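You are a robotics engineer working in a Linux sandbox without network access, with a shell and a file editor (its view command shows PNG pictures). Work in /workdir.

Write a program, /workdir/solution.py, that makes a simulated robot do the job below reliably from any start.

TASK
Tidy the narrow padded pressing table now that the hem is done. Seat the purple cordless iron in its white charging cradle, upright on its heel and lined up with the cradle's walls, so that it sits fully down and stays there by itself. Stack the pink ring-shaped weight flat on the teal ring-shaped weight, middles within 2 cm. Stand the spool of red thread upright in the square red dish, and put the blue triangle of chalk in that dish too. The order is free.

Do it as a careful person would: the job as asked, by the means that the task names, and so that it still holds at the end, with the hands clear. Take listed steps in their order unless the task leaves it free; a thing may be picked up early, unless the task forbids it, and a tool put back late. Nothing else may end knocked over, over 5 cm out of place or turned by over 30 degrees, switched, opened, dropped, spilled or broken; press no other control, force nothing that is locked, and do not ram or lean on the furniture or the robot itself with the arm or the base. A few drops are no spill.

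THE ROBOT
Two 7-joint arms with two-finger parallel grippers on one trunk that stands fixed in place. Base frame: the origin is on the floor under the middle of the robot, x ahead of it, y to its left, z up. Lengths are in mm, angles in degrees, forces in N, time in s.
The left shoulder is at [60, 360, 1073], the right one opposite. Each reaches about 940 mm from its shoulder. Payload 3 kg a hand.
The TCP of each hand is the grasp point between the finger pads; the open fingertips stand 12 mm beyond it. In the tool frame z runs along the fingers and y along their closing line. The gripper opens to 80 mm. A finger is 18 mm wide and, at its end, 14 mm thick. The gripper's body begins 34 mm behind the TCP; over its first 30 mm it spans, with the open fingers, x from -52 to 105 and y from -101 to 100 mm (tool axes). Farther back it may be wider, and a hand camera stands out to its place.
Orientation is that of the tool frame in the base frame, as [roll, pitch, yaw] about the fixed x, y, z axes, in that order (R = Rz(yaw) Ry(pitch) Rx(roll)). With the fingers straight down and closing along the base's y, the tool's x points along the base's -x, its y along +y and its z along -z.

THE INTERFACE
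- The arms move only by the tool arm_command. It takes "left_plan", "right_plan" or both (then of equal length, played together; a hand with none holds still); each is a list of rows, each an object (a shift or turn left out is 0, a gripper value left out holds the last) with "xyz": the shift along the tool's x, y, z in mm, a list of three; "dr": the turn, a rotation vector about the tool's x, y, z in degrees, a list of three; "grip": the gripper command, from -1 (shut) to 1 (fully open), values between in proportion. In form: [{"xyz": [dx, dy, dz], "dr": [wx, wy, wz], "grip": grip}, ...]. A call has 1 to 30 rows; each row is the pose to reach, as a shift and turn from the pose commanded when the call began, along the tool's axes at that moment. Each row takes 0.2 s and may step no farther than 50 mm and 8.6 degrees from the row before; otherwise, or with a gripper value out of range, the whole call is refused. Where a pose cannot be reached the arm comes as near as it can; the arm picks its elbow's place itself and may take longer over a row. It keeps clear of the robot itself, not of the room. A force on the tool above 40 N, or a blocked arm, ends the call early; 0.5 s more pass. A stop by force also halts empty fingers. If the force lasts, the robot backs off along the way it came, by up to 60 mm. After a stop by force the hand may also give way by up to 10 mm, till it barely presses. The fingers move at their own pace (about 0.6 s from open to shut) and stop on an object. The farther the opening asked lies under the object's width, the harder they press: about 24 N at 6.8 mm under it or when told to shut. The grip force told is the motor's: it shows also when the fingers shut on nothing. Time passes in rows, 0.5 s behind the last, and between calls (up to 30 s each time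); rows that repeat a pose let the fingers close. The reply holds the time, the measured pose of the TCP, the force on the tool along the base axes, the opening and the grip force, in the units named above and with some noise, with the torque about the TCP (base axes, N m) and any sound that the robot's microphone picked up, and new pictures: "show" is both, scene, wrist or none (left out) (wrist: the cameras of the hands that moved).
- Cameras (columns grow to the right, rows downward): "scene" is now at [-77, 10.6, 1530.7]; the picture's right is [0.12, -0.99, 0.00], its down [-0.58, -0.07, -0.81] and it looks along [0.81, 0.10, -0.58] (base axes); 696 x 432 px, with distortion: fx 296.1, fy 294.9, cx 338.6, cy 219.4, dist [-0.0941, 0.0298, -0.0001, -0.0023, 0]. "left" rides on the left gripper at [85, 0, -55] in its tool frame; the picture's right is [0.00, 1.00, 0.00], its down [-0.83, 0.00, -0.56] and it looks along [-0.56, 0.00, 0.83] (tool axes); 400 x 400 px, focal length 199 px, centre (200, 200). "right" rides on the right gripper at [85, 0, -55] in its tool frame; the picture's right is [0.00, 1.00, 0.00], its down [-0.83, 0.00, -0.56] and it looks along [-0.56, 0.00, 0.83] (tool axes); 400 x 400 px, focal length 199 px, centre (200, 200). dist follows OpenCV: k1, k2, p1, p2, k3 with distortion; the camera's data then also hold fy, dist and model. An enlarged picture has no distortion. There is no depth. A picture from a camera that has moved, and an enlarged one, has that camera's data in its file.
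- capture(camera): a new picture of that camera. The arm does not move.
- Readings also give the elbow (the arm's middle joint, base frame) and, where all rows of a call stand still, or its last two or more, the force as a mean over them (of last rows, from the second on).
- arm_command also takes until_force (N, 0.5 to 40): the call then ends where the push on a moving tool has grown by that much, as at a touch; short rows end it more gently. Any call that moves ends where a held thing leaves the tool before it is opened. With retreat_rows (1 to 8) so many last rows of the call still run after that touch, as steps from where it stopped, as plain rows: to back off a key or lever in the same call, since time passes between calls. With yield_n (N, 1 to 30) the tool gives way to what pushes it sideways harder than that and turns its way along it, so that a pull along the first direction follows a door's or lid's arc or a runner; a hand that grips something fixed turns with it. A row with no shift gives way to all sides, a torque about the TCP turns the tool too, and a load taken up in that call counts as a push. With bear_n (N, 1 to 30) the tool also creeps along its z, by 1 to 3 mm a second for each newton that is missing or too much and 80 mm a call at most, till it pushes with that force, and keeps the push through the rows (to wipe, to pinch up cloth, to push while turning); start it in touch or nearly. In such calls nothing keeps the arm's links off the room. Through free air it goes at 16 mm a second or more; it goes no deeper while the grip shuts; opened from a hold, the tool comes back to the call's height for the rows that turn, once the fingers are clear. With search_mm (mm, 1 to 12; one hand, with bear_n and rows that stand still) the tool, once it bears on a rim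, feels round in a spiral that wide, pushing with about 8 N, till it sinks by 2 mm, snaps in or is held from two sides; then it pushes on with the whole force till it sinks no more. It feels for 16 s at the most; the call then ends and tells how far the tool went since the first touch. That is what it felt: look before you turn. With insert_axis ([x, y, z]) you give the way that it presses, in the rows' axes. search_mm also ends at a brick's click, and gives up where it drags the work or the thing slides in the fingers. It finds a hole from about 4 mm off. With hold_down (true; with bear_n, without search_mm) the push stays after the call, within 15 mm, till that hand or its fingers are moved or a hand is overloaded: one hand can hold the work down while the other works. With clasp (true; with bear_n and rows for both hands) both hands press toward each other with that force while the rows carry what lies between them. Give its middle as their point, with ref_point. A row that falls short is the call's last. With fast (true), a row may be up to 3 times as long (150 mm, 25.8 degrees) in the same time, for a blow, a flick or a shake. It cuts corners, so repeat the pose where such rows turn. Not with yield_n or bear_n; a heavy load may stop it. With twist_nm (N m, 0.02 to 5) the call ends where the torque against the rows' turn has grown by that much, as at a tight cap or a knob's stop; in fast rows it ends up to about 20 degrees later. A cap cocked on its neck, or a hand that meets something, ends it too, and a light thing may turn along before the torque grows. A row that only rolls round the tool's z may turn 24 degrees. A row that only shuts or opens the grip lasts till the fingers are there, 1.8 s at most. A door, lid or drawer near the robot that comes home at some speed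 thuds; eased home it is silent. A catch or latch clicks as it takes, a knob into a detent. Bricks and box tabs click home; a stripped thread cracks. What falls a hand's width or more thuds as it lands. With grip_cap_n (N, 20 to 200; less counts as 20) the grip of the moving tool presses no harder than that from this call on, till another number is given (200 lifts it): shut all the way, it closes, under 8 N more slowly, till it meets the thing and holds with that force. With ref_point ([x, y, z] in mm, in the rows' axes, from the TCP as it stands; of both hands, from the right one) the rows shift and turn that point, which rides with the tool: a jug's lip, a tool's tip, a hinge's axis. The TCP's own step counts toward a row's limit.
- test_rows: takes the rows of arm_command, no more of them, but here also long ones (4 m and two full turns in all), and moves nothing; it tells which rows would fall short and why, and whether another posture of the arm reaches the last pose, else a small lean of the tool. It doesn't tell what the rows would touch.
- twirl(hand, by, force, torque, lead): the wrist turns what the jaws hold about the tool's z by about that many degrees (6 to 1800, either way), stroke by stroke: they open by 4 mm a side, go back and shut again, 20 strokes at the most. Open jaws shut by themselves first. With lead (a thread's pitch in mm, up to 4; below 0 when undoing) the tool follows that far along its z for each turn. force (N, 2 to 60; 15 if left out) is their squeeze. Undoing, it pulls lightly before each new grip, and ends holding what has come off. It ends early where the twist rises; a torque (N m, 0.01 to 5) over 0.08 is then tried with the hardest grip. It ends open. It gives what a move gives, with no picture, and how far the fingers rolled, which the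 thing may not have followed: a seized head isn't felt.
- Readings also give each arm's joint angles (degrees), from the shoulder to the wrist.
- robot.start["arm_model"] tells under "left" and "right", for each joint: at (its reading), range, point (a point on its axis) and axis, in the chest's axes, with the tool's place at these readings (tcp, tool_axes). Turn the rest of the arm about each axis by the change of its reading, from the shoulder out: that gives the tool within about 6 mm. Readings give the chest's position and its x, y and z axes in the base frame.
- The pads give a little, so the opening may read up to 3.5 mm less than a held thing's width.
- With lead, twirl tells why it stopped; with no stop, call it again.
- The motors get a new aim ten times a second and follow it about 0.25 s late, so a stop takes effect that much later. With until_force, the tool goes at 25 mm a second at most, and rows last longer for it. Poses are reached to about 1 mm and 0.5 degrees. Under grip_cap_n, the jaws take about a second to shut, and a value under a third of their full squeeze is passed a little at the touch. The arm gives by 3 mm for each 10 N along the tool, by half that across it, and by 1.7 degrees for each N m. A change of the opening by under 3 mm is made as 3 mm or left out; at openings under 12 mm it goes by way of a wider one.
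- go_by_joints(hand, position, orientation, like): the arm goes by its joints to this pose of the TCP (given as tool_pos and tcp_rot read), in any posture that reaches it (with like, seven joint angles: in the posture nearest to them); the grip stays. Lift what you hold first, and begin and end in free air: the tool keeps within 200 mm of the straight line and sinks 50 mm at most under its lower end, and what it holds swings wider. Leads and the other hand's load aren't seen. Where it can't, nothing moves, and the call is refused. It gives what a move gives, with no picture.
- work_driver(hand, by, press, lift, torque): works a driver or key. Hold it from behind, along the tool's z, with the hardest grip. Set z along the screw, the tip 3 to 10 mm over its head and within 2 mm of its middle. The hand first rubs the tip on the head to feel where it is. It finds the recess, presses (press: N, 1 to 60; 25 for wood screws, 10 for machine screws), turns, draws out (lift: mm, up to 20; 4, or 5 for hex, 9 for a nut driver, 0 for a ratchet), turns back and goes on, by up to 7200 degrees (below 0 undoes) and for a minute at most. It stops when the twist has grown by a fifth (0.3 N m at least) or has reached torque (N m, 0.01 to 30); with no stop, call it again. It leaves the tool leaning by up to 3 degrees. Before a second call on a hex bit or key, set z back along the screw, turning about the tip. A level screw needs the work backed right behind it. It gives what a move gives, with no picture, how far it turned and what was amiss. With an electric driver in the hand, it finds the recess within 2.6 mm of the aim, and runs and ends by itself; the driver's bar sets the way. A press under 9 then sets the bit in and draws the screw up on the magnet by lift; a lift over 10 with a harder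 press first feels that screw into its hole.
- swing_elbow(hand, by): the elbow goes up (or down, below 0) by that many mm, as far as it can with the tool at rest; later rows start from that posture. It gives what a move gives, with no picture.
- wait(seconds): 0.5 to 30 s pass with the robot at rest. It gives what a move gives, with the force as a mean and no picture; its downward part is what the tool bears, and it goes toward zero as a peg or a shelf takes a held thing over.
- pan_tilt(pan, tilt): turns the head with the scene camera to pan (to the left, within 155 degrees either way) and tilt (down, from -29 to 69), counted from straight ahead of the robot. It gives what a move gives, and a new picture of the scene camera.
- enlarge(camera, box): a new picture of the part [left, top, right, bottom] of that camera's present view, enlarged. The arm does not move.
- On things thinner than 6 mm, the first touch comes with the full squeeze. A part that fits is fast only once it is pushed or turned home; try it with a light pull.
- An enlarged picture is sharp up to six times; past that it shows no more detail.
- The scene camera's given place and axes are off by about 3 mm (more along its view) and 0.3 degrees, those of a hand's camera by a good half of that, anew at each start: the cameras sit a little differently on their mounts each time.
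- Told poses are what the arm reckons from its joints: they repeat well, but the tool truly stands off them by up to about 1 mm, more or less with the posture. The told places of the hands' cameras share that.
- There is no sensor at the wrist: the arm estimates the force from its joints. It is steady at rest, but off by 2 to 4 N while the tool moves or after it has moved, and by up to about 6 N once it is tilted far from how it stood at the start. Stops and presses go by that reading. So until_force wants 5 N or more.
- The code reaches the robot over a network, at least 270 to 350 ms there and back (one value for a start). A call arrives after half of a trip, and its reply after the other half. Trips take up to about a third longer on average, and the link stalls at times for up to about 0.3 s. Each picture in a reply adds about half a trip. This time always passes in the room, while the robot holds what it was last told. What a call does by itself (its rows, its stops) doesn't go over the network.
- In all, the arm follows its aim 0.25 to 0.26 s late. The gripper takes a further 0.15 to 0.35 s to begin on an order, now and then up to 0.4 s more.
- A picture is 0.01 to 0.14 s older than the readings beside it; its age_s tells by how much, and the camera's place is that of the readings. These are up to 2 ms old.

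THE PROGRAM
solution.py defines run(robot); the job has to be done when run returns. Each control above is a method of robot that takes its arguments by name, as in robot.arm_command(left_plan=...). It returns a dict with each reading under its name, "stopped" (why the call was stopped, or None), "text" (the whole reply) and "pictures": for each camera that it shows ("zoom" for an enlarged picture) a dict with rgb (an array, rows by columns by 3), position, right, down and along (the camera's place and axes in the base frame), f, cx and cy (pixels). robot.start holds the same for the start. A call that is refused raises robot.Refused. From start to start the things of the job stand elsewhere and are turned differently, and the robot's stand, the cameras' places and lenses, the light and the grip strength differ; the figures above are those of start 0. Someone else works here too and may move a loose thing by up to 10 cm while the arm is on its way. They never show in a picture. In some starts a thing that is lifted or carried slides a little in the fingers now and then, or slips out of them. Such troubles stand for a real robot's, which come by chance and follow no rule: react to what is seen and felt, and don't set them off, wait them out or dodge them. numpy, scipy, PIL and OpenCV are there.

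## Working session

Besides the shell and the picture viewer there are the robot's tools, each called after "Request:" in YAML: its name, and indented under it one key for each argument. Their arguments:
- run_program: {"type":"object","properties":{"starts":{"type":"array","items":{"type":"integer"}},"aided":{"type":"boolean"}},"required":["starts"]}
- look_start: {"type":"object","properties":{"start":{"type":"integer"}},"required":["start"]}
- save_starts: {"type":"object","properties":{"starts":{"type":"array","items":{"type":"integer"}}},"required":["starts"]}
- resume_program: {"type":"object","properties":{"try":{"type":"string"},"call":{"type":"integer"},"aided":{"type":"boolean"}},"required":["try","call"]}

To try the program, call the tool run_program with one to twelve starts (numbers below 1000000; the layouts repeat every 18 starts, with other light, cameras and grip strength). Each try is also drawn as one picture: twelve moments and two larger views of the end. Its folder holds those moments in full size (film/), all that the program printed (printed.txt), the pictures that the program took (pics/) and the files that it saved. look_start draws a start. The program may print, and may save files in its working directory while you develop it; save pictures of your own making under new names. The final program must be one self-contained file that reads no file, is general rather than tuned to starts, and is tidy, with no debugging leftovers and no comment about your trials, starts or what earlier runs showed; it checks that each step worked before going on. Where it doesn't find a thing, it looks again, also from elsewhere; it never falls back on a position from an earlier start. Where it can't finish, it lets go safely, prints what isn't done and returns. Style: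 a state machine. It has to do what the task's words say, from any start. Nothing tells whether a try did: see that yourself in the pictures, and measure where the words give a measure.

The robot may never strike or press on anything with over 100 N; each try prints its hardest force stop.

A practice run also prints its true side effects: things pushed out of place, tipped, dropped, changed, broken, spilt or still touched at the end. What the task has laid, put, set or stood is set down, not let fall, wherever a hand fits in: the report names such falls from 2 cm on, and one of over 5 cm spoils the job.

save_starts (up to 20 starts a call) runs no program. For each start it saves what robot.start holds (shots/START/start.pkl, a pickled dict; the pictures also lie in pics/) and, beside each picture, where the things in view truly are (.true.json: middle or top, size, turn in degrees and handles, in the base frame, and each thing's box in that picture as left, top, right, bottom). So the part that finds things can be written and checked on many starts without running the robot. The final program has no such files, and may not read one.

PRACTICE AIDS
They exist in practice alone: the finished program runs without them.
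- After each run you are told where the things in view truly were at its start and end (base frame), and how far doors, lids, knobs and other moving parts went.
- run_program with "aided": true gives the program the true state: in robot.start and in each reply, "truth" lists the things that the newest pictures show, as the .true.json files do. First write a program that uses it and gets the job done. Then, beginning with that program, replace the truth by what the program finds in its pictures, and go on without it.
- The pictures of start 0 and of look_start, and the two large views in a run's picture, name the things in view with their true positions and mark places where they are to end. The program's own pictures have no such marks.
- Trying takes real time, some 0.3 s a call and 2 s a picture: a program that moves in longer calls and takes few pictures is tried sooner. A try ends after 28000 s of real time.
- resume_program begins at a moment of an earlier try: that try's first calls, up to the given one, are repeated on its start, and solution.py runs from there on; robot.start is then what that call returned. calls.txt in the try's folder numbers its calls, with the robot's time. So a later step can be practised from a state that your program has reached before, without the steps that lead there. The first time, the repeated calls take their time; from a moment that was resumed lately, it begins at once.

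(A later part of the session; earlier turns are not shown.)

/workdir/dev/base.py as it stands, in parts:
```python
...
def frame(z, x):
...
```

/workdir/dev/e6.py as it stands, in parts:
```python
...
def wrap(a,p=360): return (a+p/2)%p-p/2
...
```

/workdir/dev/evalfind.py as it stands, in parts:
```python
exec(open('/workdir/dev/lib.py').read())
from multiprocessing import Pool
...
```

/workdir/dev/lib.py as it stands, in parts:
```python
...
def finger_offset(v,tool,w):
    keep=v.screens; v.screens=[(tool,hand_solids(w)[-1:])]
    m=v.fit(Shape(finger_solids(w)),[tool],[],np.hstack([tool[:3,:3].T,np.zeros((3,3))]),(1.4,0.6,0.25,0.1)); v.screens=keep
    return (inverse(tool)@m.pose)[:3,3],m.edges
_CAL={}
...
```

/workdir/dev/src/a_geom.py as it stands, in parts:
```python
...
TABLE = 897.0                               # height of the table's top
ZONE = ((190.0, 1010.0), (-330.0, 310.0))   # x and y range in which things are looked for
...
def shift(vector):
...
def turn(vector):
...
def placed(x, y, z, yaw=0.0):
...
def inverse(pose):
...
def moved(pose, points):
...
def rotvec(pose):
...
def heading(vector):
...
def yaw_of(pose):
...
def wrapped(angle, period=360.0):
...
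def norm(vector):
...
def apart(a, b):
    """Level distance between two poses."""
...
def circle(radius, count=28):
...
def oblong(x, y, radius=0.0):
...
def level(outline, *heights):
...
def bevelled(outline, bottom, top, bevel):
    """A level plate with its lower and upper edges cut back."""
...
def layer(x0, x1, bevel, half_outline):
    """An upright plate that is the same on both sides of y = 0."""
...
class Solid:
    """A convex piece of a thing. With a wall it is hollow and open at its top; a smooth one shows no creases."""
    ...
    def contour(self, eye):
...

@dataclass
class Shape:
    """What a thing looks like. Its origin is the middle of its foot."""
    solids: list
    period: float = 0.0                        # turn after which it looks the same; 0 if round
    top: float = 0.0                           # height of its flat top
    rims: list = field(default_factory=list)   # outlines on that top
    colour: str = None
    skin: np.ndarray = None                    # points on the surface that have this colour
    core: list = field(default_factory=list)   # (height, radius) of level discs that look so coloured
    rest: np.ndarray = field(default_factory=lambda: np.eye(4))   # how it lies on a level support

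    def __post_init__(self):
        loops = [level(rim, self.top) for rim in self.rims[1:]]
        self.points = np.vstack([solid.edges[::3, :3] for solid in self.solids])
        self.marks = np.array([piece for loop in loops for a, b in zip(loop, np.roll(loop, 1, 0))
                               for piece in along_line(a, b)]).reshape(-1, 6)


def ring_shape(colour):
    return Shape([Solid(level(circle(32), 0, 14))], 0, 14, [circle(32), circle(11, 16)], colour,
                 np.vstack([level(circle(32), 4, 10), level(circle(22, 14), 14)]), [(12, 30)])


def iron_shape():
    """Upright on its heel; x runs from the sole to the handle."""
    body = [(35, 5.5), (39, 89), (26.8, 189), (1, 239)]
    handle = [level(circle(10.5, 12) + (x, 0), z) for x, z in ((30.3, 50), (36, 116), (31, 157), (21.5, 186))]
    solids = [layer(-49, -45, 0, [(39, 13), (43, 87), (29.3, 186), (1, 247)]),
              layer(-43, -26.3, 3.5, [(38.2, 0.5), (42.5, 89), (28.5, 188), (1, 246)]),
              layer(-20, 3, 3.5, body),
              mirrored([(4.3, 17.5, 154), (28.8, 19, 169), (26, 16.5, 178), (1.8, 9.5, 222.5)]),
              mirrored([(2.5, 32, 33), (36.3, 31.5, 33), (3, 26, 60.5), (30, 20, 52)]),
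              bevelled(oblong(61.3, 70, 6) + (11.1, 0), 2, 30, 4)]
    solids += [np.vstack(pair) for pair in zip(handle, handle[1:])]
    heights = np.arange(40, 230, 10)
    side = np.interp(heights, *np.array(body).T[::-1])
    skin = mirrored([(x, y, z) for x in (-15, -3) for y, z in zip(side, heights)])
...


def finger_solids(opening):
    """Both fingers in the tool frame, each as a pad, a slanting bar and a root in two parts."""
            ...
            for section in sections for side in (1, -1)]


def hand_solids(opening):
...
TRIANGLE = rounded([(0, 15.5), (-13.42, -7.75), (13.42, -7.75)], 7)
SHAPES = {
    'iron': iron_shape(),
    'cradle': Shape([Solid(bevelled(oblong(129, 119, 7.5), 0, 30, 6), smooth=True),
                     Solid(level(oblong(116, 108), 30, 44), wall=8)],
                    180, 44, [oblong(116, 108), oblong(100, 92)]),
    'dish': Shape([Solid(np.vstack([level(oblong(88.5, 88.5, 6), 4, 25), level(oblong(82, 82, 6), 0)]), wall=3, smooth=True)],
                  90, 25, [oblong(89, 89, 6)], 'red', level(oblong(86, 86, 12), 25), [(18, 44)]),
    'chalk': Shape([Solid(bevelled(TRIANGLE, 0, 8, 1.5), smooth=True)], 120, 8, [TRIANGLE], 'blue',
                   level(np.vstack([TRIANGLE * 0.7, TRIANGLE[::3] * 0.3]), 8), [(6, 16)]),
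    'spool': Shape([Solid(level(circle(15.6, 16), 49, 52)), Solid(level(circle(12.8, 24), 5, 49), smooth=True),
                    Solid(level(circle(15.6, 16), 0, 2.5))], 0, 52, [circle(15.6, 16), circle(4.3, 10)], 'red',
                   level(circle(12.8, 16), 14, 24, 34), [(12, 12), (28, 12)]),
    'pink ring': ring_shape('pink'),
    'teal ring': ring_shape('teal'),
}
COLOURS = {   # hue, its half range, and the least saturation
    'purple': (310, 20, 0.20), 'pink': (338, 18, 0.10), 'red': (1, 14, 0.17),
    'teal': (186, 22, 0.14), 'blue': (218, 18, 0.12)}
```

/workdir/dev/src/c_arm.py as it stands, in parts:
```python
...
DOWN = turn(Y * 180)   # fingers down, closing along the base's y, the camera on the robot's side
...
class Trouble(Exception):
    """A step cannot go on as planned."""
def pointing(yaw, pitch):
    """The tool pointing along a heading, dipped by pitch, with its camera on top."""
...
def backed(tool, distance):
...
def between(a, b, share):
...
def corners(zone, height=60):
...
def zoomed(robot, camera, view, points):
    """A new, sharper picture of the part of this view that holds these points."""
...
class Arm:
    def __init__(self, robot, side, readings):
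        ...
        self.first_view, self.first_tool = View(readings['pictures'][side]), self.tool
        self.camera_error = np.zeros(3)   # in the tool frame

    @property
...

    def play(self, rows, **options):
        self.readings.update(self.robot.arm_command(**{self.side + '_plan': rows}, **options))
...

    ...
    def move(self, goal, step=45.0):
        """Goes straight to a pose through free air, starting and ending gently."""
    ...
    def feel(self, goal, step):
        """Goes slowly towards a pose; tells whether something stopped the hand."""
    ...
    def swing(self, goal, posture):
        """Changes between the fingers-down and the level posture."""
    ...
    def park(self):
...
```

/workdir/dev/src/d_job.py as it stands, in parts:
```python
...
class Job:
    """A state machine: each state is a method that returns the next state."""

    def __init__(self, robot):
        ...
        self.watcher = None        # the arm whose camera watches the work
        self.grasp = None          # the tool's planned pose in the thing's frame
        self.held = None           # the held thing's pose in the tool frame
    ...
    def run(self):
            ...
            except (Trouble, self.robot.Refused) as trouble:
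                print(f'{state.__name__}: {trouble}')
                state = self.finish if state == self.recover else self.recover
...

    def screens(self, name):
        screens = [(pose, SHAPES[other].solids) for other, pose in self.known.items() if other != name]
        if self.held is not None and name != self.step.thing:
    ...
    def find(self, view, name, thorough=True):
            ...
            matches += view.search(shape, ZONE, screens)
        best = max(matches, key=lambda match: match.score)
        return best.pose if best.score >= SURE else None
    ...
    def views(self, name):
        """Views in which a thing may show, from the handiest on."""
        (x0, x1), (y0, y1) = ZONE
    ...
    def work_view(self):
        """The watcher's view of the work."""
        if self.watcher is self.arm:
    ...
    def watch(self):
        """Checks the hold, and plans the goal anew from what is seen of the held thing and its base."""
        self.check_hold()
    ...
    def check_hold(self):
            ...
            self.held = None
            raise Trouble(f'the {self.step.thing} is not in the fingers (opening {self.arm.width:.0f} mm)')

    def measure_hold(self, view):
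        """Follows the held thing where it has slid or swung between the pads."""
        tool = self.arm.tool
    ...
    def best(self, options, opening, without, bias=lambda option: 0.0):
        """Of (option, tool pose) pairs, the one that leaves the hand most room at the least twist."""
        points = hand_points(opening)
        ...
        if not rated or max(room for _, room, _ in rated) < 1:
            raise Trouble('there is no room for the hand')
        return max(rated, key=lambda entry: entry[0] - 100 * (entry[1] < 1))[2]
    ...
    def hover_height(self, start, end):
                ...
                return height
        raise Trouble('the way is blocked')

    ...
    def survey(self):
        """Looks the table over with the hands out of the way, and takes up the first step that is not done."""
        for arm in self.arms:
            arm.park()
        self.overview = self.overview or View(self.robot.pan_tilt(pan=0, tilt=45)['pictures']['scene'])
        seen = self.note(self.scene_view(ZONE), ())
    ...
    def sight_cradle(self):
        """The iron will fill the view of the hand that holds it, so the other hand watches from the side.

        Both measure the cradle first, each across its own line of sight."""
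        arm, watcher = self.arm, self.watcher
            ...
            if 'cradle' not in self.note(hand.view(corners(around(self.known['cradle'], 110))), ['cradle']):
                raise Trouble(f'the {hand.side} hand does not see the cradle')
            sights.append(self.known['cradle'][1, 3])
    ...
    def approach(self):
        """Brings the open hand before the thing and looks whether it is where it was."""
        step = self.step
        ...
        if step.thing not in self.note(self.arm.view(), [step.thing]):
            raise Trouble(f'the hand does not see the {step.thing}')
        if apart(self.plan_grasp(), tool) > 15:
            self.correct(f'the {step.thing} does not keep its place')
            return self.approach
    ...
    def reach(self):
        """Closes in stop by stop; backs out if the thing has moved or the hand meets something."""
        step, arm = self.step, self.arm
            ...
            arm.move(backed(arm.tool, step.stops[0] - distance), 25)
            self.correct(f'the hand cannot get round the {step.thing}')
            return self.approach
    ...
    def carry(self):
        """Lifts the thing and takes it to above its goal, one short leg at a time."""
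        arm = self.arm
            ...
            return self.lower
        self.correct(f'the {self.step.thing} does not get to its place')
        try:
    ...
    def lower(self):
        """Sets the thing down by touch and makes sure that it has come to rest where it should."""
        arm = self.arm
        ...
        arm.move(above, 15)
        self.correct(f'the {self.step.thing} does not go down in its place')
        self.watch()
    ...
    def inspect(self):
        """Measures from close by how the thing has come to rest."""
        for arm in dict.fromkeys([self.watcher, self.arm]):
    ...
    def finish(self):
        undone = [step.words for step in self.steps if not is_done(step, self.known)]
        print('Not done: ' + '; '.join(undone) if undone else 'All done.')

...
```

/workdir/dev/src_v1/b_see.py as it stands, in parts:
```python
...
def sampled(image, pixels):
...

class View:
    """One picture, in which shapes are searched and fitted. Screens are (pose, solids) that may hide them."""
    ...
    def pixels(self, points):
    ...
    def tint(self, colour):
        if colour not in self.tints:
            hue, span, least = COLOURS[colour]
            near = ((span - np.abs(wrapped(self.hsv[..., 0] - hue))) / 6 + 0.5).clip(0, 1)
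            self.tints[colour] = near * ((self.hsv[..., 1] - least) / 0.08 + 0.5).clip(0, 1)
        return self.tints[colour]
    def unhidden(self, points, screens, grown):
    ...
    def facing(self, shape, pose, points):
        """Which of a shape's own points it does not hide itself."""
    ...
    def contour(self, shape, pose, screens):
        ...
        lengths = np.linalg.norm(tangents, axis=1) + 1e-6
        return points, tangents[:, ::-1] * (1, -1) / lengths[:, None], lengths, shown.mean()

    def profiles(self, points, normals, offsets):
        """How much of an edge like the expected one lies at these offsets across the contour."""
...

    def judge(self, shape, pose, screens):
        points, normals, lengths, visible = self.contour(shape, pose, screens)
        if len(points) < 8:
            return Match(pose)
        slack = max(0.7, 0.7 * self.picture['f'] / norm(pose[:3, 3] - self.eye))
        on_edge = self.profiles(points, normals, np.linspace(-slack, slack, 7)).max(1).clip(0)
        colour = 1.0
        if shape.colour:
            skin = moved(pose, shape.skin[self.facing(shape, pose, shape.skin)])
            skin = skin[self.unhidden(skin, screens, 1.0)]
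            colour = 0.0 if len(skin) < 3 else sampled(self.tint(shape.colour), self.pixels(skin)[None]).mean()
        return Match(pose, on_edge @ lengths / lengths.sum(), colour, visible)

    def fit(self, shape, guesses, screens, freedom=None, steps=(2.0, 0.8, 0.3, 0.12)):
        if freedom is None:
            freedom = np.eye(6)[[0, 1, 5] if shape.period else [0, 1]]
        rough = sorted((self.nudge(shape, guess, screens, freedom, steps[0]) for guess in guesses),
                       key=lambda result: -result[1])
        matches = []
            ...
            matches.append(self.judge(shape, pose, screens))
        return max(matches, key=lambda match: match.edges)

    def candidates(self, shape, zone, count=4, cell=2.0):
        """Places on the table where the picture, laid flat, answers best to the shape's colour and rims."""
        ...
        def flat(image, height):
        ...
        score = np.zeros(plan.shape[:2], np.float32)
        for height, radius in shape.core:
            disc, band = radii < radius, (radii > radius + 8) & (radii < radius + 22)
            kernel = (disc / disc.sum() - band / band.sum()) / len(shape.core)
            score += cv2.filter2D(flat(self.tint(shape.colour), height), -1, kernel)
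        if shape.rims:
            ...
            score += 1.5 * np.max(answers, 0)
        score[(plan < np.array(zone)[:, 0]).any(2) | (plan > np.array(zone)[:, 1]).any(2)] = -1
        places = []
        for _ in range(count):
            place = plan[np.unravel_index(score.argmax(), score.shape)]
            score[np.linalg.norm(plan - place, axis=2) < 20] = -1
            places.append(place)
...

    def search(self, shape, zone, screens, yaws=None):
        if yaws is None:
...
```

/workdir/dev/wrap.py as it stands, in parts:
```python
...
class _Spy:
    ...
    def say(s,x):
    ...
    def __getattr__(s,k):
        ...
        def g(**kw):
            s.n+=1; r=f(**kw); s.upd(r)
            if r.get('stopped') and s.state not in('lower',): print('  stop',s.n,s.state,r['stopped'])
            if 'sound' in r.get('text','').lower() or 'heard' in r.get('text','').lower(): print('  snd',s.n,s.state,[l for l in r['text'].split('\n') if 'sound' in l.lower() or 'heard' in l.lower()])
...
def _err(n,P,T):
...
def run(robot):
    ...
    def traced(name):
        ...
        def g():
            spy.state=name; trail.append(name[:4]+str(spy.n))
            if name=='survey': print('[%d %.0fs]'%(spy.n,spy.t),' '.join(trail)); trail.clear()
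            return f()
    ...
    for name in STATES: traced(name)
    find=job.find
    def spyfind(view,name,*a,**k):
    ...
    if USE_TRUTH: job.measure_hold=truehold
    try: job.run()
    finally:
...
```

View /tmp/m.png

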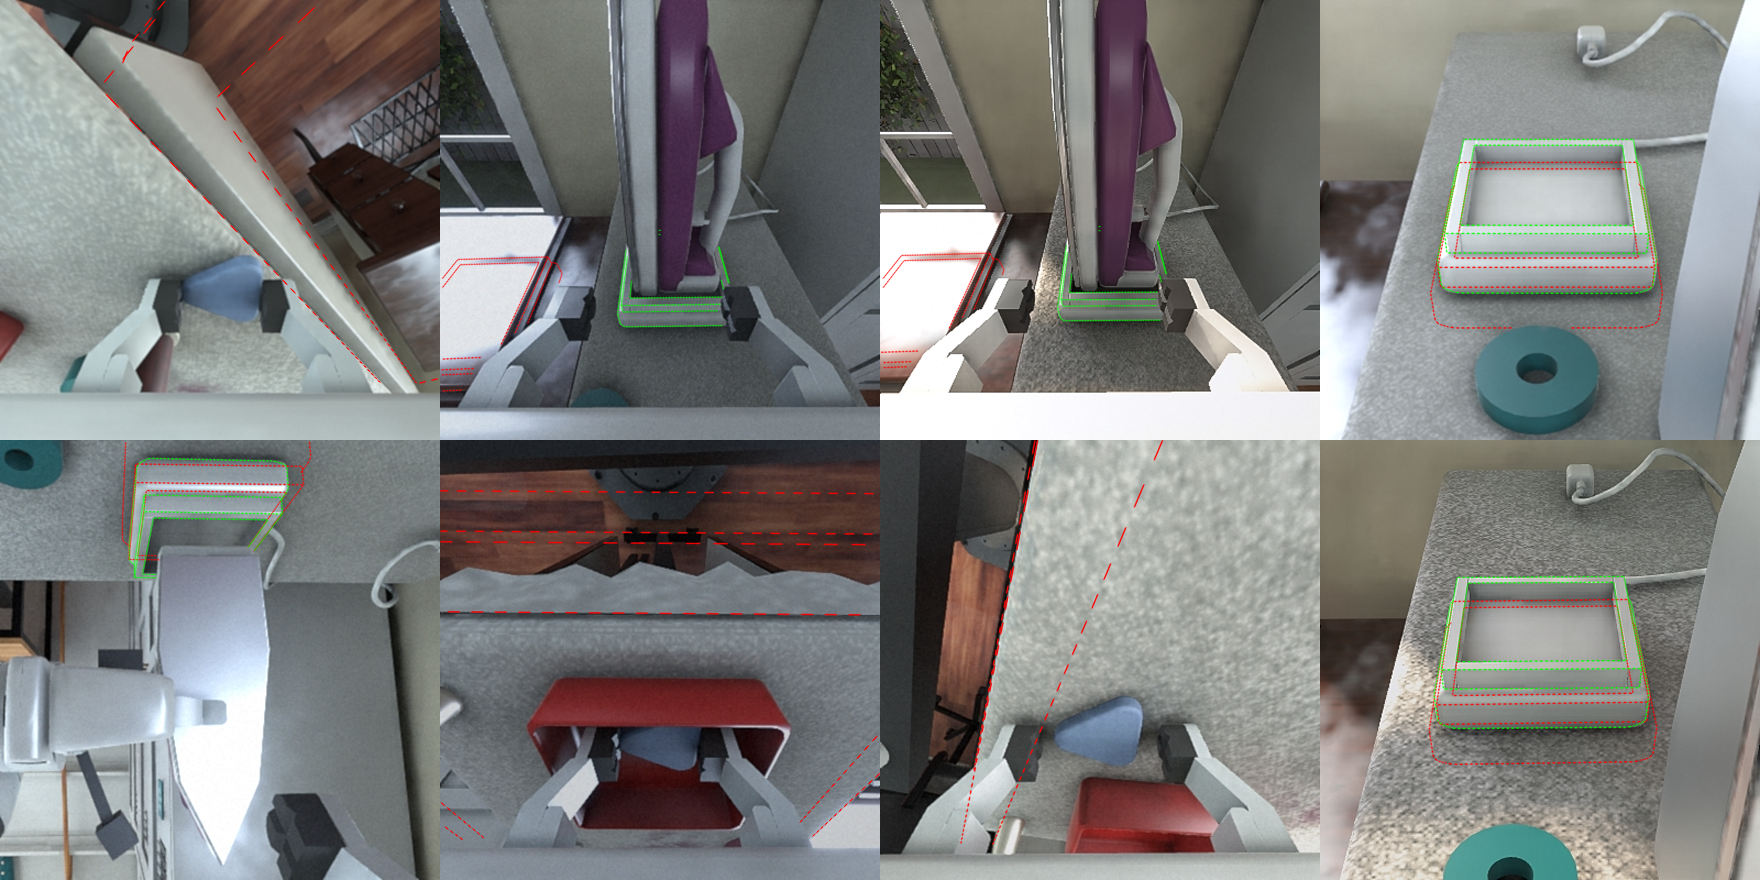

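```bash
cd /workdir; python3 - <<'E'
p='dev/src/a_geom.py'; s=open(p).read()
a=s.index("@dataclass\nclass Shape"); b=s.index("    def __post_init__")
s=s[:a]+'''@dataclass
class Shape:
    """What a thing looks like. Its origin is the middle of its foot."""
    solids: list
    period: float = 0.0                         # turn after which it looks the same; 0 if round
    top: float = 0.0                            # its height
    rims: list = field(default_factory=list)    # outlines on its flat top, the outer one first
    skins: list = field(default_factory=list)   # (colour, points on the surface, share of them that must show it)
    core: list = field(default_factory=list)    # (colour, height, radius) of level discs that stand out so coloured

'''+s[b:]
a=s.index("def ring_shape"); b=s.index("def iron_shape")
s=s[:a]+'''def ring_shape(colour):
    skin = np.vstack([level(circle(32), 4, 10), level(circle(22, 14), 14)])
    return Shape([Solid(level(circle(32), 0, 14))], 0, 14, [circle(32), circle(11, 16)],
                 [(colour, skin, 0.45)], [(colour, 12, 30)])


'''+s[b:]
a=s.index("    heights = np.arange(40, 230"); b=s.index("def finger_solids")
s=s[:a]+'''    return Shape([Solid(points, smooth=True) for points in solids], 360, 250,
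                 core=[('purple', z, 14) for z in (10, 50, 100, 150, 200, 235)])


'''+s[b:]
s=s.replace("    body = [(35, 5.5), (39, 89), (26.8, 189), (1, 239)]\n","").replace("layer(-20, 3, 3.5, body)","layer(-20, 3, 3.5, [(35, 5.5), (39, 89), (26.8, 189), (1, 239)])")
a=s.index("SHAPES = {")
s=s[:a]+'''SHAPES = {
    'iron': iron_shape(),
    'dish': Shape([Solid(np.vstack([level(oblong(88.5, 88.5, 6), 4, 25), level(oblong(82, 82, 6), 0)]), 3, True)],
                  90, 25, [oblong(88.5, 88.5, 6)],
                  [('bright red', np.vstack([level(oblong(86, 86, 12), 25), level(oblong(70, 70, 15), 4)]), 0.6)],
                  [('bright red', 18, 44)]),
    'teal ring': ring_shape('teal'),
    'pink ring': ring_shape('pink'),
    'spool': Shape([Solid(level(circle(15.6, 16), 49, 52)), Solid(level(circle(12.8, 24), 5, 49), smooth=True),
                    Solid(level(circle(15.6, 16), 0, 2.5))], 0, 52, [circle(15.6, 16), circle(4.3, 10)],
                   [('red', level(circle(12.8, 16), 14, 24, 34), 0.4), ('white', level(circle(10, 12), 52), 0.7)],
                   [('red', 12, 12), ('red', 28, 12), ('white', 52, 15)]),
    'chalk': Shape([Solid(bevelled(TRIANGLE, 0, 8, 1.5), smooth=True)], 120, 8, [TRIANGLE],
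                   [('blue', level(np.vstack([TRIANGLE * 0.7, TRIANGLE[::3] * 0.3]), 8), 0.7)], [('blue', 6, 16)]),
    'cradle': Shape([Solid(bevelled(oblong(129, 119, 7.5), 0, 30, 6), smooth=True),
                     Solid(level(oblong(116, 108), 30, 44), wall=8)], 180, 44, [oblong(116, 108), oblong(100, 92)],
                    [('white', np.vstack([level(oblong(108, 100, 20), 44), level(oblong(80, 70, 30), 30)]), 0.9)]),
}
COLOURS = {   # hue, its half range, the least and the most saturation
    'purple': (310, 20, 0.20, 2), 'pink': (338, 18, 0.10, 2), 'red': (1, 14, 0.17, 2), 'bright red': (0, 8, 0.4, 2),
    'teal': (186, 22, 0.14, 2), 'blue': (218, 18, 0.12, 2), 'white': (0, 360, -1, 0.25)}


'''
open(p,'w').write(s)

p='dev/src/b_see.py'; s=open(p).read()
a=s.index("@dataclass\nclass Match"); b=s.index("class View")
s=s[:a]+'''@dataclass
class Match:
    pose: np.ndarray
    score: float = 0.0     # share of the visible contour that lies on edges, less for wrong colours
    visible: float = 0.0   # share of the contour that is in view


'''+s[b:]
s=s.replace('''            hue, span, least = COLOURS[colour]
            near = ((span - np.abs(wrapped(self.hsv[..., 0] - hue))) / 6 + 0.5).clip(0, 1)
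            self.tints[colour] = near * ((self.hsv[..., 1] - least) / 0.08 + 0.5).clip(0, 1)''','''            hue, span, least, most = COLOURS[colour]
            near = (span - np.abs(wrapped(self.hsv[..., 0] - hue))) / 6
            strong = np.minimum(self.hsv[..., 1] - least, most - self.hsv[..., 1]) / 0.08
            self.tints[colour] = (near + 0.5).clip(0, 1) * (strong + 0.5).clip(0, 1)''')
s=s.replace("lengths, shown.mean()","lengths, shown.sum() / max(1, len(shown))")
a=s.index("    def judge"); b=s.index("    def fit")
s=s[:a]+'''    def judge(self, shape, pose, screens):
        """Edges that all run one way prove little, so each direction counts alike."""
        points, normals, lengths, visible = self.contour(shape, pose, screens)
        if len(points) < 8:
            return Match(pose)
        slack = max(0.7, 0.7 * self.picture['f'] / norm(pose[:3, 3] - self.eye))
        on_edge = self.profiles(points, normals, np.linspace(-slack, slack, 7)).max(1).clip(0)
        found = np.linalg.det((normals.T * lengths * on_edge) @ normals)
        expected = np.linalg.det((normals.T * lengths) @ normals + np.eye(2) * 0.02 * lengths.sum())
        score = np.sqrt(max(found, 0) / expected) * min(1.0, visible / 0.2)
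        for colour, skin, needed in shape.skins:
            skin = moved(pose, skin[self.facing(shape, pose, skin)])
            skin = skin[self.unhidden(skin, screens, 1.0)]
            share = sampled(self.tint(colour), self.pixels(skin)[None]).mean() if len(skin) > 2 else 0.8 * needed
            score *= min(1.0, share / needed)
        return Match(pose, score, visible)

'''+s[b:]
s=s.replace("key=lambda match: match.edges)","key=lambda match: match.score)")
s=s.replace("for height, radius in shape.core:","for colour, height, radius in shape.core:").replace("flat(self.tint(shape.colour), height)","flat(self.tint(colour), height)")
a=s.index("    def search")
s=s[:a]+'''    def search(self, shape, zone, screens):
        yaws = np.arange(0, shape.period or 1, 15)
        return [self.fit(shape, [placed(x, y, TABLE, yaw) for yaw in yaws], screens)
                for x, y in self.candidates(shape, zone)]

    def raised(self, pose, height):
        """The pose that looks much the same but stands at this height."""
        ray = self.eye - pose[:3, 3]
        return shift(ray * (height - pose[2, 3]) / ray[2]) @ pose


'''
s=s.replace("""        for colour, height, radius in shape.core:""","""        for colour, height, radius in shape.core:""")
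s=s.replace("""            score[np.linalg.norm(plan - place, axis=2) < 20] = -1""","""            score[np.linalg.norm(plan - place, axis=2) < 16] = -1""")
s=s.replace("""        score[(plan < np.array(zone)[:, 0]).any(2) | (plan > np.array(zone)[:, 1]).any(2)] = -1
""","""        pixels = self.pixels(np.dstack([plan, np.full(score.shape, TABLE)]))
        for values, (low, high) in ((plan, np.transpose(zone)), (pixels, (0, self.size))):
            score[((values < low) | (values > high)).any(2)] = -1
""")
open(p,'w').write(s)

p='dev/src/c_arm.py'; s=open(p).read()
s=s.replace("""        self.camera_error = np.zeros(3)   # in the tool frame
""","""        self.camera_error = self.finger_offset()   # in the tool frame
""")
s=s.replace("""    def play(self, rows, **options):""","""    def finger_offset(self):
        \"\"\"How far from their known place the fingers show, which tells how the camera sits on its mount.\"\"\"
        tool, palm = self.tool, hand_solids(self.width)[-1:]
        match = self.first_view.fit(Shape(finger_solids(self.width)), [tool], [(tool, palm)],
                                    np.hstack([tool[:3, :3].T, np.zeros((3, 3))]), (1.4, 0.6, 0.25, 0.1))
        return (inverse(tool) @ match.pose)[:3, 3] * (match.score > 0.2)

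    def play(self, rows, **options):""")
open(p,'w').write(s)
p='dev/lib.py'; s=open(p).read(); s=s.replace("[:3,3],m.edges","[:3,3],m.score"); open(p,'w').write(s)
E
cat > dev/src/d_plan.py <<'E'
# ------------------------------------------------------------------ planning

@dataclass
class Step:
    thing: str
    base: str          # what it is put in or on
    words: str
    seat: float        # height of its foot above the table once it is there
    support: float     # how far off the base's middle it still rests at that height
    opening: float     # of the fingers on the way in
    widths: tuple      # range of the opening that shows a good hold
    stops: tuple       # distances before the grasp at which the hand looks
    attempts: int = 0


def steps():
    """The iron goes first, as it stands in the way; the chalk before the spool, as the palm needs the room."""
    return [Step('iron', 'cradle', 'seat the iron in its cradle', 30, 25, 61, (50, 60), (110, 55, 25, 0)),
            Step('chalk', 'dish', 'put the chalk in the dish', 4, 44, 54, (31, 43), (100, 40, 0)),
            Step('spool', 'dish', 'stand the spool in the dish', 4, 44, 60, (21, 35), (100, 40, 0)),
            Step('pink ring', 'teal ring', 'stack the pink ring on the teal ring', 14, 30, 80, (55, 68), (100, 40, 0))]


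HOOK = shift(X * 21) @ turn(Y * 8)   # takes the finger in the iron's loop up to its top, where it bears the weight
LOOSE = 57.2                         # opening at which the fingers can slide along the iron


def hand_points(opening):
    """Points all over the hand, its camera and the wrist, in the tool frame."""
    def block(xs, ys, zs):
        axes = [np.linspace(low, high, 2 + int((high - low) / 10)) for low, high in (xs, ys, zs)]
        return np.stack(np.meshgrid(*axes), -1).reshape(-1, 3)

    return np.vstack([solid.edges[::2, :3] for solid in finger_solids(opening)] + [
        block((-20, 20), (-102, 102), (-35, -34)), block((-32, 32), (-102, 102), (-100, -48)),
        block((20, 105), (-22, 22), (-75, -36)), block((-52, -20), (-22, 22), (-75, -50)),
        level(circle(58), *range(-260, -99, 20)), block((55, 92), (-30, 30), (-200, -110))])


def clearance(points, known, without=()):
    """Least distance between these points and the known things."""
    gaps = [solid.distance(moved(inverse(pose), points[points[:, 2] < pose[2, 3] + SHAPES[name].top + 30]))
            for name, pose in known.items() if name not in without for solid in SHAPES[name].solids]
    return min([30.0] + [gap.min() for gap in gaps if len(gap)])


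def grasps(name):
    """The tool's possible poses in the thing's own frame."""
    if name == 'iron':    # across the sole and the body, one finger where the handle's loop is widest
        return [shift((-22.5, -12 * side, 120)) @ pointing(90 * side, 8) for side in (1, -1)]
    if name == 'chalk':   # from a flat side to the corner opposite
        return [turn(Z * corner) @ placed(0, 3.9, 14, flip) @ DOWN for corner in (0, 120, 240) for flip in (0, 180)]
    height = 37.5 if name == 'spool' else 15   # the spool by its thread, under the upper flange
    return [placed(0, 0, height, yaw) @ DOWN for yaw in range(0, 360, 10)]


def goals(step, known):
    """The poses in which the thing may be set down."""
    base = known[step.base] @ shift(Z * step.seat)
    if step.thing == 'iron':   # the sole stands out on one side, so the play lies on the other
        return [base @ turn(Z * yaw) @ shift(X * 3.5) for yaw in (0, 180)]
    if step.thing == 'chalk':
        return [base @ turn(Z * yaw) @ shift((x, -3.9, 0)) @ turn(Z * corner)
                for yaw in (0, 90, 180, 270) for x in (-14, 14) for corner in (0, 120, 240)]
    if step.thing == 'spool':
        foot = level(circle(15.6, 16), 4)
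        spots = [base @ shift((x, y, 0)) for x in range(-22, 23, 2) for y in range(-22, 23, 2)]
        base = max(spots, key=lambda spot: clearance(moved(spot, foot), known, ('spool', 'iron', 'cradle')))
    return [base @ turn(Z * yaw) for yaw in range(0, 360, 10)]


def is_done(step, known):
    if step.thing not in known or step.base not in known:
        return False
    local = inverse(known[step.thing]) @ known[step.base]
    if abs(local[2, 3] + step.seat) > 3.5 or local[2, 2] < np.cos(np.radians(3.5)):
        return False
    if step.thing == 'iron':
        return -10 < local[0, 3] < 1 and abs(local[1, 3]) < 11 and abs(wrapped(yaw_of(local), 180)) < 6
    if step.thing == 'pink ring':
        return norm(local[:2, 3]) < 12
    return np.abs(inverse(local)[:2, 3]).max() < 35


def around(pose, reach):
    return tuple((value - reach, value + reach) for value in pose[:2, 3])


# ------------------------------------------------------------------ keeping track of the things

SURE = 0.35   # least score of a match that is believed


class Table:
    """Where the things stand, as far as they have been seen."""

    def __init__(self, job_steps):
        self.known = {}    # name -> pose
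        self.doubts = {}   # name -> how far off that pose may be
        self.steps = {step.thing: step for step in job_steps}

    def screens(self, name):
        return [(pose, SHAPES[other].solids) for other, pose in self.known.items() if other != name]

    def supported(self, view, name, match):
        """A match on the table that lies over the thing's base is fitted anew at the height of its seat."""
        step = self.steps.get(name)
        if step is None or step.base not in self.known:
            return match
        guess = view.raised(match.pose, TABLE + step.seat)
        if np.abs((inverse(self.known[step.base]) @ guess)[:2, 3]).max() > step.support:
            return match
        return view.fit(SHAPES[name], [guess], self.screens(name))

    def is_possible(self, name, match):
        """Whether enough of a thing shows, and it does not stand inside another one."""
        partners = [name] + [other for step in self.steps.values() if name in (step.thing, step.base)
                             for other in (step.thing, step.base)]
        return match.visible > 0.4 and clearance(moved(match.pose, SHAPES[name].points), self.known, partners) > -12

    def find(self, view, name, wanted):
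        """Tries the thing's last place; searches if it is wanted, or is missing from a place that is in view."""
        shape, screens = SHAPES[name], self.screens(name)
        stayed = Match(None)
        if name in self.known:
            stayed = view.fit(shape, [self.known[name]], screens)
        if not wanted and (stayed.score >= SURE + 0.1 or stayed.visible < 0.6):
            return stayed
        matches = [self.supported(view, name, match) for match in view.search(shape, ZONE, screens)]
        return max([stayed] + [match for match in matches if self.is_possible(name, match)],
                   key=lambda match: match.score + 0.04 * (match is stayed))

    def note(self, view, wanted=(), ignored=()):
        """Takes from a view the wanted things, and others that it shows better or elsewhere. Returns those seen."""
        seen = set()
        for name, shape in SHAPES.items():
            match = Match(None) if name in ignored else self.find(view, name, name in wanted or name not in self.known)
            if match.score < SURE:
                continue
            seen.add(name)
            pose, last = match.pose, self.known.get(name)
            doubt = norm(pose[:3, 3] - view.eye) / 100 / match.visible ** 2
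            if last is not None and shape.period:
                spin = yaw_of(inverse(last) @ pose)
                pose = pose @ turn(Z * (wrapped(spin, shape.period) - spin))
            if last is None or name in wanted or doubt < self.doubts[name] or apart(last, pose) > 2 * min(doubt, 10) + 4:
                self.known[name], self.doubts[name] = pose, doubt
        return seen


E
git -C /workdir status >/dev/null 2>&1; mv dev/src/d_job.py dev/d_job_old.py; cat > dev/src/e_job.py <<'E'
# ------------------------------------------------------------------ the job

ATTEMPTS = 7   # for each step


class Job:
    """A state machine: each state is a method that returns the next state."""

    def __init__(self, robot):
        self.robot = robot
        readings = dict(robot.start)
        self.arms = [Arm(robot, side, readings) for side in ('right', 'left')]
        self.steps = steps()
        self.table = Table(self.steps)
        self.known = self.table.known
        self.overview = None       # what the head sees when it is turned to the table
        self.step = None
        self.arm = None            # the arm that does the step
        self.watcher = None        # the arm whose camera watches it
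        self.grasp = None          # the tool's planned pose in the thing's frame
        self.held = None           # the held thing's pose in the tool frame
        self.origin = None         # where it was picked up
        self.goal = None           # where it is to be set down
        self.putting_back = False
        self.patience = 0          # moves and corrections left for this attempt
        self.troubles = 0

    def run(self):
        state = self.survey
        while state:
            try:
                state = state()
            except (Trouble, self.robot.Refused) as trouble:
                print(f'{state.__name__}: {trouble}')
                self.troubles += 1
                state = self.recover if self.troubles < 25 else self.finish

    def spend(self, reason, amount=1):
        self.patience -= amount
        if self.patience < 0:
            raise Trouble(reason)

    # -------------------------------------------------------------- looking

    def scene_view(self, zone):
        return View(zoomed(self.robot, 'scene', self.overview, corners(zone)))

    def views(self, name):
        """Views in which a thing may show, from the handiest on."""
        (x0, x1), (y0, y1) = ZONE
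        zones = [around(self.known[name], 130)] if name in self.known else []
        zones += [((x, x + 420), (y0 + 60, y1 - 60)) for x in (x1 - 420, x0)]
        for zone in zones:
            yield self.scene_view(zone)
        for arm in self.arms[::-1]:
            for zone in zones:
                x, y = np.mean(zone, 1)
                arm.move(placed(np.clip(x - 40, 400, 600), y + 60 * arm.sign, 1235) @ DOWN)
                yield arm.view(corners(zone))
            arm.park()

    def seek(self, name):
        """Looks for a thing from ever new places; returns all that was seen on the way."""
        seen = set()
        for view in self.views(name):
            seen |= self.table.note(view)
            if name in seen or name in self.table.note(view, [name]):
                seen.add(name)
                break
        else:
            self.known.pop(name, None)
        for arm in self.arms:
            arm.park()
        return seen

    def work_view(self):
        """The watcher's view of the work."""
        if self.watcher is self.arm:
            return self.arm.view()
        iron = self.known['iron'] if self.held is None else self.arm.tool @ self.held
        outline = moved(iron, SHAPES['iron'].points * (1, 1.6, 1.1) - Z * 15)
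        view = self.watcher.view(np.vstack([outline, corners(around(self.known['cradle'], 80))]))
        view.screens.append((self.arm.tool, hand_solids(self.arm.width)))
        return view

    def check_hold(self):
        low, high = self.step.widths
        if not low <= self.arm.width <= high:
            if self.held is not None:
                self.table.put(self.step.thing, self.arm.tool @ self.held, TABLE, 50)
            self.held = None
            raise Trouble(f'the {self.step.thing} is not in the fingers (opening {self.arm.width:.0f} mm)')

    def measure_hold(self, view):
        """Follows the held thing where it has slid or swung between the pads."""
        tool, shape = self.arm.tool, SHAPES[self.step.thing]
        screens = self.table.screens(self.step.thing)
        freedom = np.array([np.r_[tool[:3, 0], 0, 0, 0], np.r_[tool[:3, 2], 0, 0, 0], np.r_[0, 0, 0, tool[:3, 1]]])
        match = view.fit(shape, [tool @ turn(Y * swing) @ self.held for swing in (0, -10, 10)], screens, freedom)
        if match.score >= max(SURE, view.judge(shape, tool @ self.held, screens).score + 0.03):
            self.held = inverse(tool) @ match.pose

    def watch(self):
        """Checks the hold, and plans the goal anew from what is seen of the held thing and its base."""
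        self.check_hold()
        view = self.work_view()
        self.measure_hold(view)
        view.screens.append((self.arm.tool @ self.held, SHAPES[self.step.thing].solids))
        self.table.note(view, [self.step.base] if self.step.thing == 'iron' else [], [self.step.thing])
        self.plan_goal()

    # -------------------------------------------------------------- choosing poses

    def awkwardness(self, tool):
        """Grows as the wrist turns away from its easy middle; infinite beyond its range."""
        if tool[2, 0] > 0.7:
            return abs(heading(tool[:3, 2])) / 10 if tool[0, 2] > 0 else np.inf
        yaw = heading(-tool[:3, 0])
        outward = heading(tool[:3, 3] - self.arm.shoulder[:3, 3])
        return abs(yaw) / 25 if -110 < yaw - outward < 140 else np.inf

    def best(self, options, opening, without, turn_cost):
        """Of (option, tool pose) pairs, the one that leaves the hand most room at the least twist."""
        points, rated = hand_points(opening), []
        for option, tool in options:
            cost = self.awkwardness(tool) + turn_cost * norm(rotvec(inverse(self.arm.tool) @ tool))
            room = clearance(moved(tool, points), self.known, without) if cost < np.inf else 0
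            if room > 0.5:
                rated.append((min(room, 14) - cost, option))
        if not rated:
            raise Trouble('there is no room for the hand')
        return max(rated, key=lambda entry: entry[0])[1]

    def plan_grasp(self):
        step, pose = self.step, self.known[self.step.thing]
        self.grasp = self.best([(grasp, pose @ grasp) for grasp in grasps(step.thing)], step.opening, [step.thing], 0.02)
        return pose @ self.grasp

    def plan_goal(self):
        if self.putting_back:
            self.goal = self.origin
            return
        options = [(goal, goal @ inverse(self.held)) for goal in goals(self.step, self.known)]
        options = [(goal, tool) for goal, tool in options if norm(rotvec(inverse(self.arm.tool) @ tool)) < 120]
        self.goal = self.best(options, self.arm.width + 7, [], 0.04)

    def hover_height(self, start, end):
        """The least height of the tool at which hand and load pass over all that lies on their way."""
        points = np.vstack([hand_points(self.arm.width)[::2], moved(self.held, SHAPES[self.step.thing].points)])
        for height in np.arange(max(start[2, 3], end[2, 3] + 20), end[2, 3] + 130, 5):
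            a, b = (shift(Z * (height - pose[2, 3])) @ pose for pose in (start, end))
            path = np.vstack([moved(between(a, b, share), points) for share in np.linspace(0, 1, 14)])
            if clearance(path[path[:, 2] < TABLE + 75], self.known) > 14 and clearance(path, self.known) > 0:
                return height
        raise Trouble('the way is blocked')

    # -------------------------------------------------------------- states

    def survey(self):
        """Looks the table over with the hands out of the way, and takes up the first step that is not done."""
        for arm in self.arms:
            arm.park()
        self.overview = self.overview or View(self.robot.pan_tilt(pan=0, tilt=45)['pictures']['scene'])
        seen = self.table.note(self.scene_view(ZONE))
        for step in self.steps:
            if step.attempts >= ATTEMPTS:
                continue
            for name in (step.thing, step.base):
                if name not in seen and not (step.thing in seen and is_done(step, self.known)):
                    seen |= self.seek(name)
            if is_done(step, self.known):
                continue
            if step.thing in seen and step.base in seen:
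                return self.begin(step)
            print(f'survey: cannot see the {step.base if step.thing in seen else step.thing}')
            step.attempts += 3
        return self.finish

    def begin(self, step):
        step.attempts += 1
        self.step, self.patience, self.putting_back = step, 24, False
        if step.thing == 'iron':
            self.arm, self.watcher = self.arms
            return self.sight_cradle
        places = [self.known[step.thing], self.known[step.base]]
        self.arm = min(self.arms, key=lambda arm: max(abs(apart(arm.shoulder, place) - 520) for place in places))
        self.watcher = self.arm
        return self.approach

    def sight_cradle(self):
        """The iron will fill the view of the hand that holds it, so the other hand watches from the side.

        Both measure the cradle first, each across its own line of sight."""
        arm, watcher = self.arm, self.watcher
        x, y = self.known['cradle'][:2, 3]
        watcher.move(placed(x - 70, y + 225, TABLE + 245, -90) @ turn(Y * -48) @ DOWN)
        start = backed(self.plan_grasp(), 150)
        beside = (inverse(start) @ self.known['cradle'])[1, 3]
        arm.swing(shift(Z * 120) @ start, 'level')
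        arm.move(shift(Z * 50) @ start @ shift((0, beside, 30)))
        sights = []
        for hand in (arm, watcher):
            if 'cradle' not in self.table.note(hand.view(corners(around(self.known['cradle'], 110))), ['cradle']):
                raise Trouble(f'the {hand.side} hand does not see the cradle')
            sights.append(self.known['cradle'][1, 3])
        if abs(sights[1] - sights[0]) > 9:
            raise Trouble('the hands see the cradle in different places')
        watcher.camera_error += watcher.tool[1, :3] * (sights[1] - sights[0])
        return self.approach

    def approach(self):
        """Brings the open hand before the thing and looks whether it is where it was."""
        step = self.step
        tool = self.plan_grasp()
        self.arm.move(backed(tool, step.stops[0]))
        if abs(self.arm.width - step.opening) > 2:
            self.arm.grip(step.opening)
        if step.thing not in self.table.note(self.arm.view(), [step.thing]):
            raise Trouble(f'the hand does not see the {step.thing}')
        if is_done(step, self.known):
            return self.survey
        miss = inverse(tool) @ self.plan_grasp()
        if norm(miss[:3, 3]) > 15 or norm(rotvec(miss)) > 15:
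            self.spend(f'the {step.thing} does not keep its place', 2)
            return self.approach
        return self.reach

    def reach(self):
        """Closes in stop by stop; backs out if the thing has moved or the hand meets something."""
        step, arm = self.step, self.arm
        arm.move(backed(self.known[step.thing] @ self.grasp, step.stops[0]))
        for distance in step.stops[1:]:
            tool = self.known[step.thing] @ self.grasp
            blocked = arm.feel(backed(tool, distance), 4)
            wanted = [step.thing] if self.watcher is arm else []
            if not blocked and step.thing in self.table.note(self.work_view(), wanted):
                miss = inverse(tool) @ self.known[step.thing] @ self.grasp
                if norm(miss[:3, 3]) < 5 and norm(rotvec(miss)) < 10:
                    continue
            arm.move(backed(arm.tool, step.stops[0] - distance), 25)
            self.spend(f'the hand cannot get round the {step.thing}', 3)
            return self.approach
        return self.grip

    def grip(self):
        step, arm = self.step, self.arm
        if step.thing == 'iron':
            arm.grip(LOOSE)
            arm.move(self.known['iron'] @ self.grasp @ HOOK, 5)
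        arm.grip(0)
        self.check_hold()
        self.origin = self.known.pop(step.thing)
        self.held = inverse(arm.tool) @ self.origin
        if step.thing != 'iron':   # the fingers push a light thing to their middle
            self.held[1, 3] = inverse(self.grasp)[1, 3]
        self.watch()
        return self.carry

    def carry(self):
        """Lifts the thing and takes it to above its goal, one short leg at a time."""
        arm = self.arm
        start, end = arm.tool, self.goal @ inverse(self.held)
        height = self.hover_height(start, end)
        lifted, above = (shift(Z * (height - pose[2, 3])) @ pose for pose in (start, end))
        rest = inverse(start) @ above
        if norm(rest[:3, 3]) < 3 and norm(rotvec(rest)) < 4:
            return self.lower
        self.spend(f'the {self.step.thing} does not get to its place')
        leg = lifted if height > start[2, 3] + 3 else between(start, above, 130 / max(130, apart(start, above)))
        try:
            arm.move(leg, 25)
        finally:
            self.check_hold()
        self.watch()
        return self.carry

    def lower(self):
        """Sets the thing down by touch and makes sure that it has come to rest where it should."""
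        arm = self.arm
        end = self.goal @ inverse(self.held)
        above = shift(Z * (arm.tool[2, 3] - end[2, 3])) @ end
        arm.move(above, 10)
        touched = arm.feel(shift(-Z * 8) @ end, 1.5)
        self.watch()
        miss = inverse(self.goal) @ arm.tool @ self.held
        if touched and abs(miss[2, 3]) < 6 and norm(miss[:2, 3]) < 8:
            return self.release
        arm.move(above, 15)
        self.spend(f'the {self.step.thing} does not go down in its place', 3)
        self.watch()
        return self.carry

    def release(self):
        """Opens the fingers no wider than there is room, and draws them back the way they came."""
        step, arm = self.step, self.arm
        self.table.put(step.thing, arm.tool @ self.held, self.goal[2, 3], 4)
        self.held = None
        self.let_go()
        return self.inspect

    def let_go(self):
        step, arm = self.step, self.arm
        if step.thing == 'iron':
            arm.grip(LOOSE)
            arm.move(arm.tool @ inverse(HOOK), 5)
        arm.grip(arm.width + 7 if step.thing == 'chalk' and arm.width > 20 else step.opening)
        arm.move(backed(arm.tool, step.stops[0]), 20)

    def inspect(self):
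        """Measures from close by how the thing has come to rest."""
        step = self.step
        for arm in dict.fromkeys([self.watcher, self.arm]):
            view = arm.view()
            self.table.note(view, [step.thing, step.base])
            if step.thing == 'iron':
                self.table.note_lean(view, 'iron')
        return self.survey

    def recover(self):
        """Puts back what the hand holds, and draws the hand away from the things."""
        arm = self.arm
        if self.held is not None:
            self.check_hold()
            if not self.putting_back:
                self.putting_back, self.patience = True, 12
                self.plan_goal()
                return self.carry
            held, self.held = self.held, None
            arm.feel(shift(Z * (TABLE - 5 - (arm.tool @ held)[2, 3])) @ arm.tool, 2)
        if arm and arm.width < self.step.opening - 3:
            self.let_go()
        elif arm and arm.tool[2, 3] < TABLE + (200 if arm.is_level else 100):
            arm.move(backed(arm.tool, 100), 20)
        return self.survey

    def finish(self):
        undone = [step.words for step in self.steps if not is_done(step, self.known)]
        print('Not done: ' + '; '.join(undone) if undone else 'All done.')


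def run(robot):
    Job(robot).run()
E
python3 - <<'E'
p='/workdir/dev/src/d_plan.py'; s=open(p).read()
s=s.replace('''    def screens(self, name):
''','''    def put(self, name, pose, height, doubt):
        """Notes that a thing should now stand level at this height under the given pose."""
        self.known[name], self.doubts[name] = placed(*pose[:2, 3], height, yaw_of(pose)), doubt

    def screens(self, name):
''')
s=s.rstrip('\n')+'''

    def note_lean(self, view, name):
        """Lets a thing rise and lean across the line of sight, and keeps that pose if it plainly fits better."""
        shape, pose, screens = SHAPES[name], self.known[name], self.screens(name)
        ahead = (pose[:3, 3] - view.eye) * (1, 1, 0) / apart(pose, shift(view.eye))
        freedom = np.array([np.r_[np.cross(Z, ahead), 0, 0, 0], np.r_[Z, 0, 0, 0], np.r_[0, 0, 0, ahead]])
        match = view.fit(shape, [pose], screens, freedom)
        if match.score > view.judge(shape, pose, screens).score + 0.15:
            self.known[name] = match.pose


'''
open(p,'w').write(s)
p='/workdir/dev/wrap.py'; s=open(p).read()
a=s.index("    find=job.find"); b=s.index("    try: job.run()")
s=s[:a]+'''    note=job.table.note
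    def spynote(view,wanted=(),ignored=()):
        before=dict(job.known); seen=note(view,wanted,ignored)
        for n,P in job.known.items():
            if P is not before.get(n) and n in spy.T:
                e=_err(n,P,spy.T[n]); far=norm(view.eye-P[:3,3])>600 and view.eye[2]>1450
                if norm(e[:3])>(15 if far else 7 if n in wanted else 10) or abs(e[3])>8: print('  !! wrong',n,np.round(e).astype(int),spy.state,spy.n)
        for n in wanted:
            if n not in seen: print('  unseen',n,spy.state,spy.n)
        return seen
    job.table.note=spynote
    mh=job.measure_hold
    def spyhold(view):
        old=job.held; mh(view); n=job.step.thing; P=job.arm.tool@job.held; h={'iron':125,'chalk':4,'spool':26}.get(n,7)
        e=job.arm.tool[:3,:3].T@(moved(P,[0,3.9*(n=='chalk'),h])-spy.raw[n]['centre']); tilt=np.degrees(np.arccos(min(1,P[2,2])))
        if norm(e)>3.5 or abs(tilt-spy.raw[n]['tilt'])>(2 if n=='iron' else 6): spy.say('  !! hold %s %s tilt %.0f/%d'%(n,np.round(e).astype(int),tilt,spy.raw[n]['tilt']))
    job.measure_hold=spyhold
'''+s[b:]
s=s.replace("trail.append(name[:4]+str(spy.n))","trail.append(name[:2]+(str(spy.n) if name in('approach','grip','lower') else ''))")
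s=s.replace("print('[%d %.0fs]'%(spy.n,spy.t),' '.join(trail))","print('[%d]'%spy.n,' '.join(trail[:-1]))")
s=s.replace("if r.get('stopped') and s.state not in('lower',): print('  stop',s.n,s.state,r['stopped'])","if r.get('stopped') and s.state not in('lower',): print('  stop',s.n,s.state,r['stopped'][:70])")
open(p,'w').write(s)
E
dev/build.sh spy
```

```text
1138 solution.py
```

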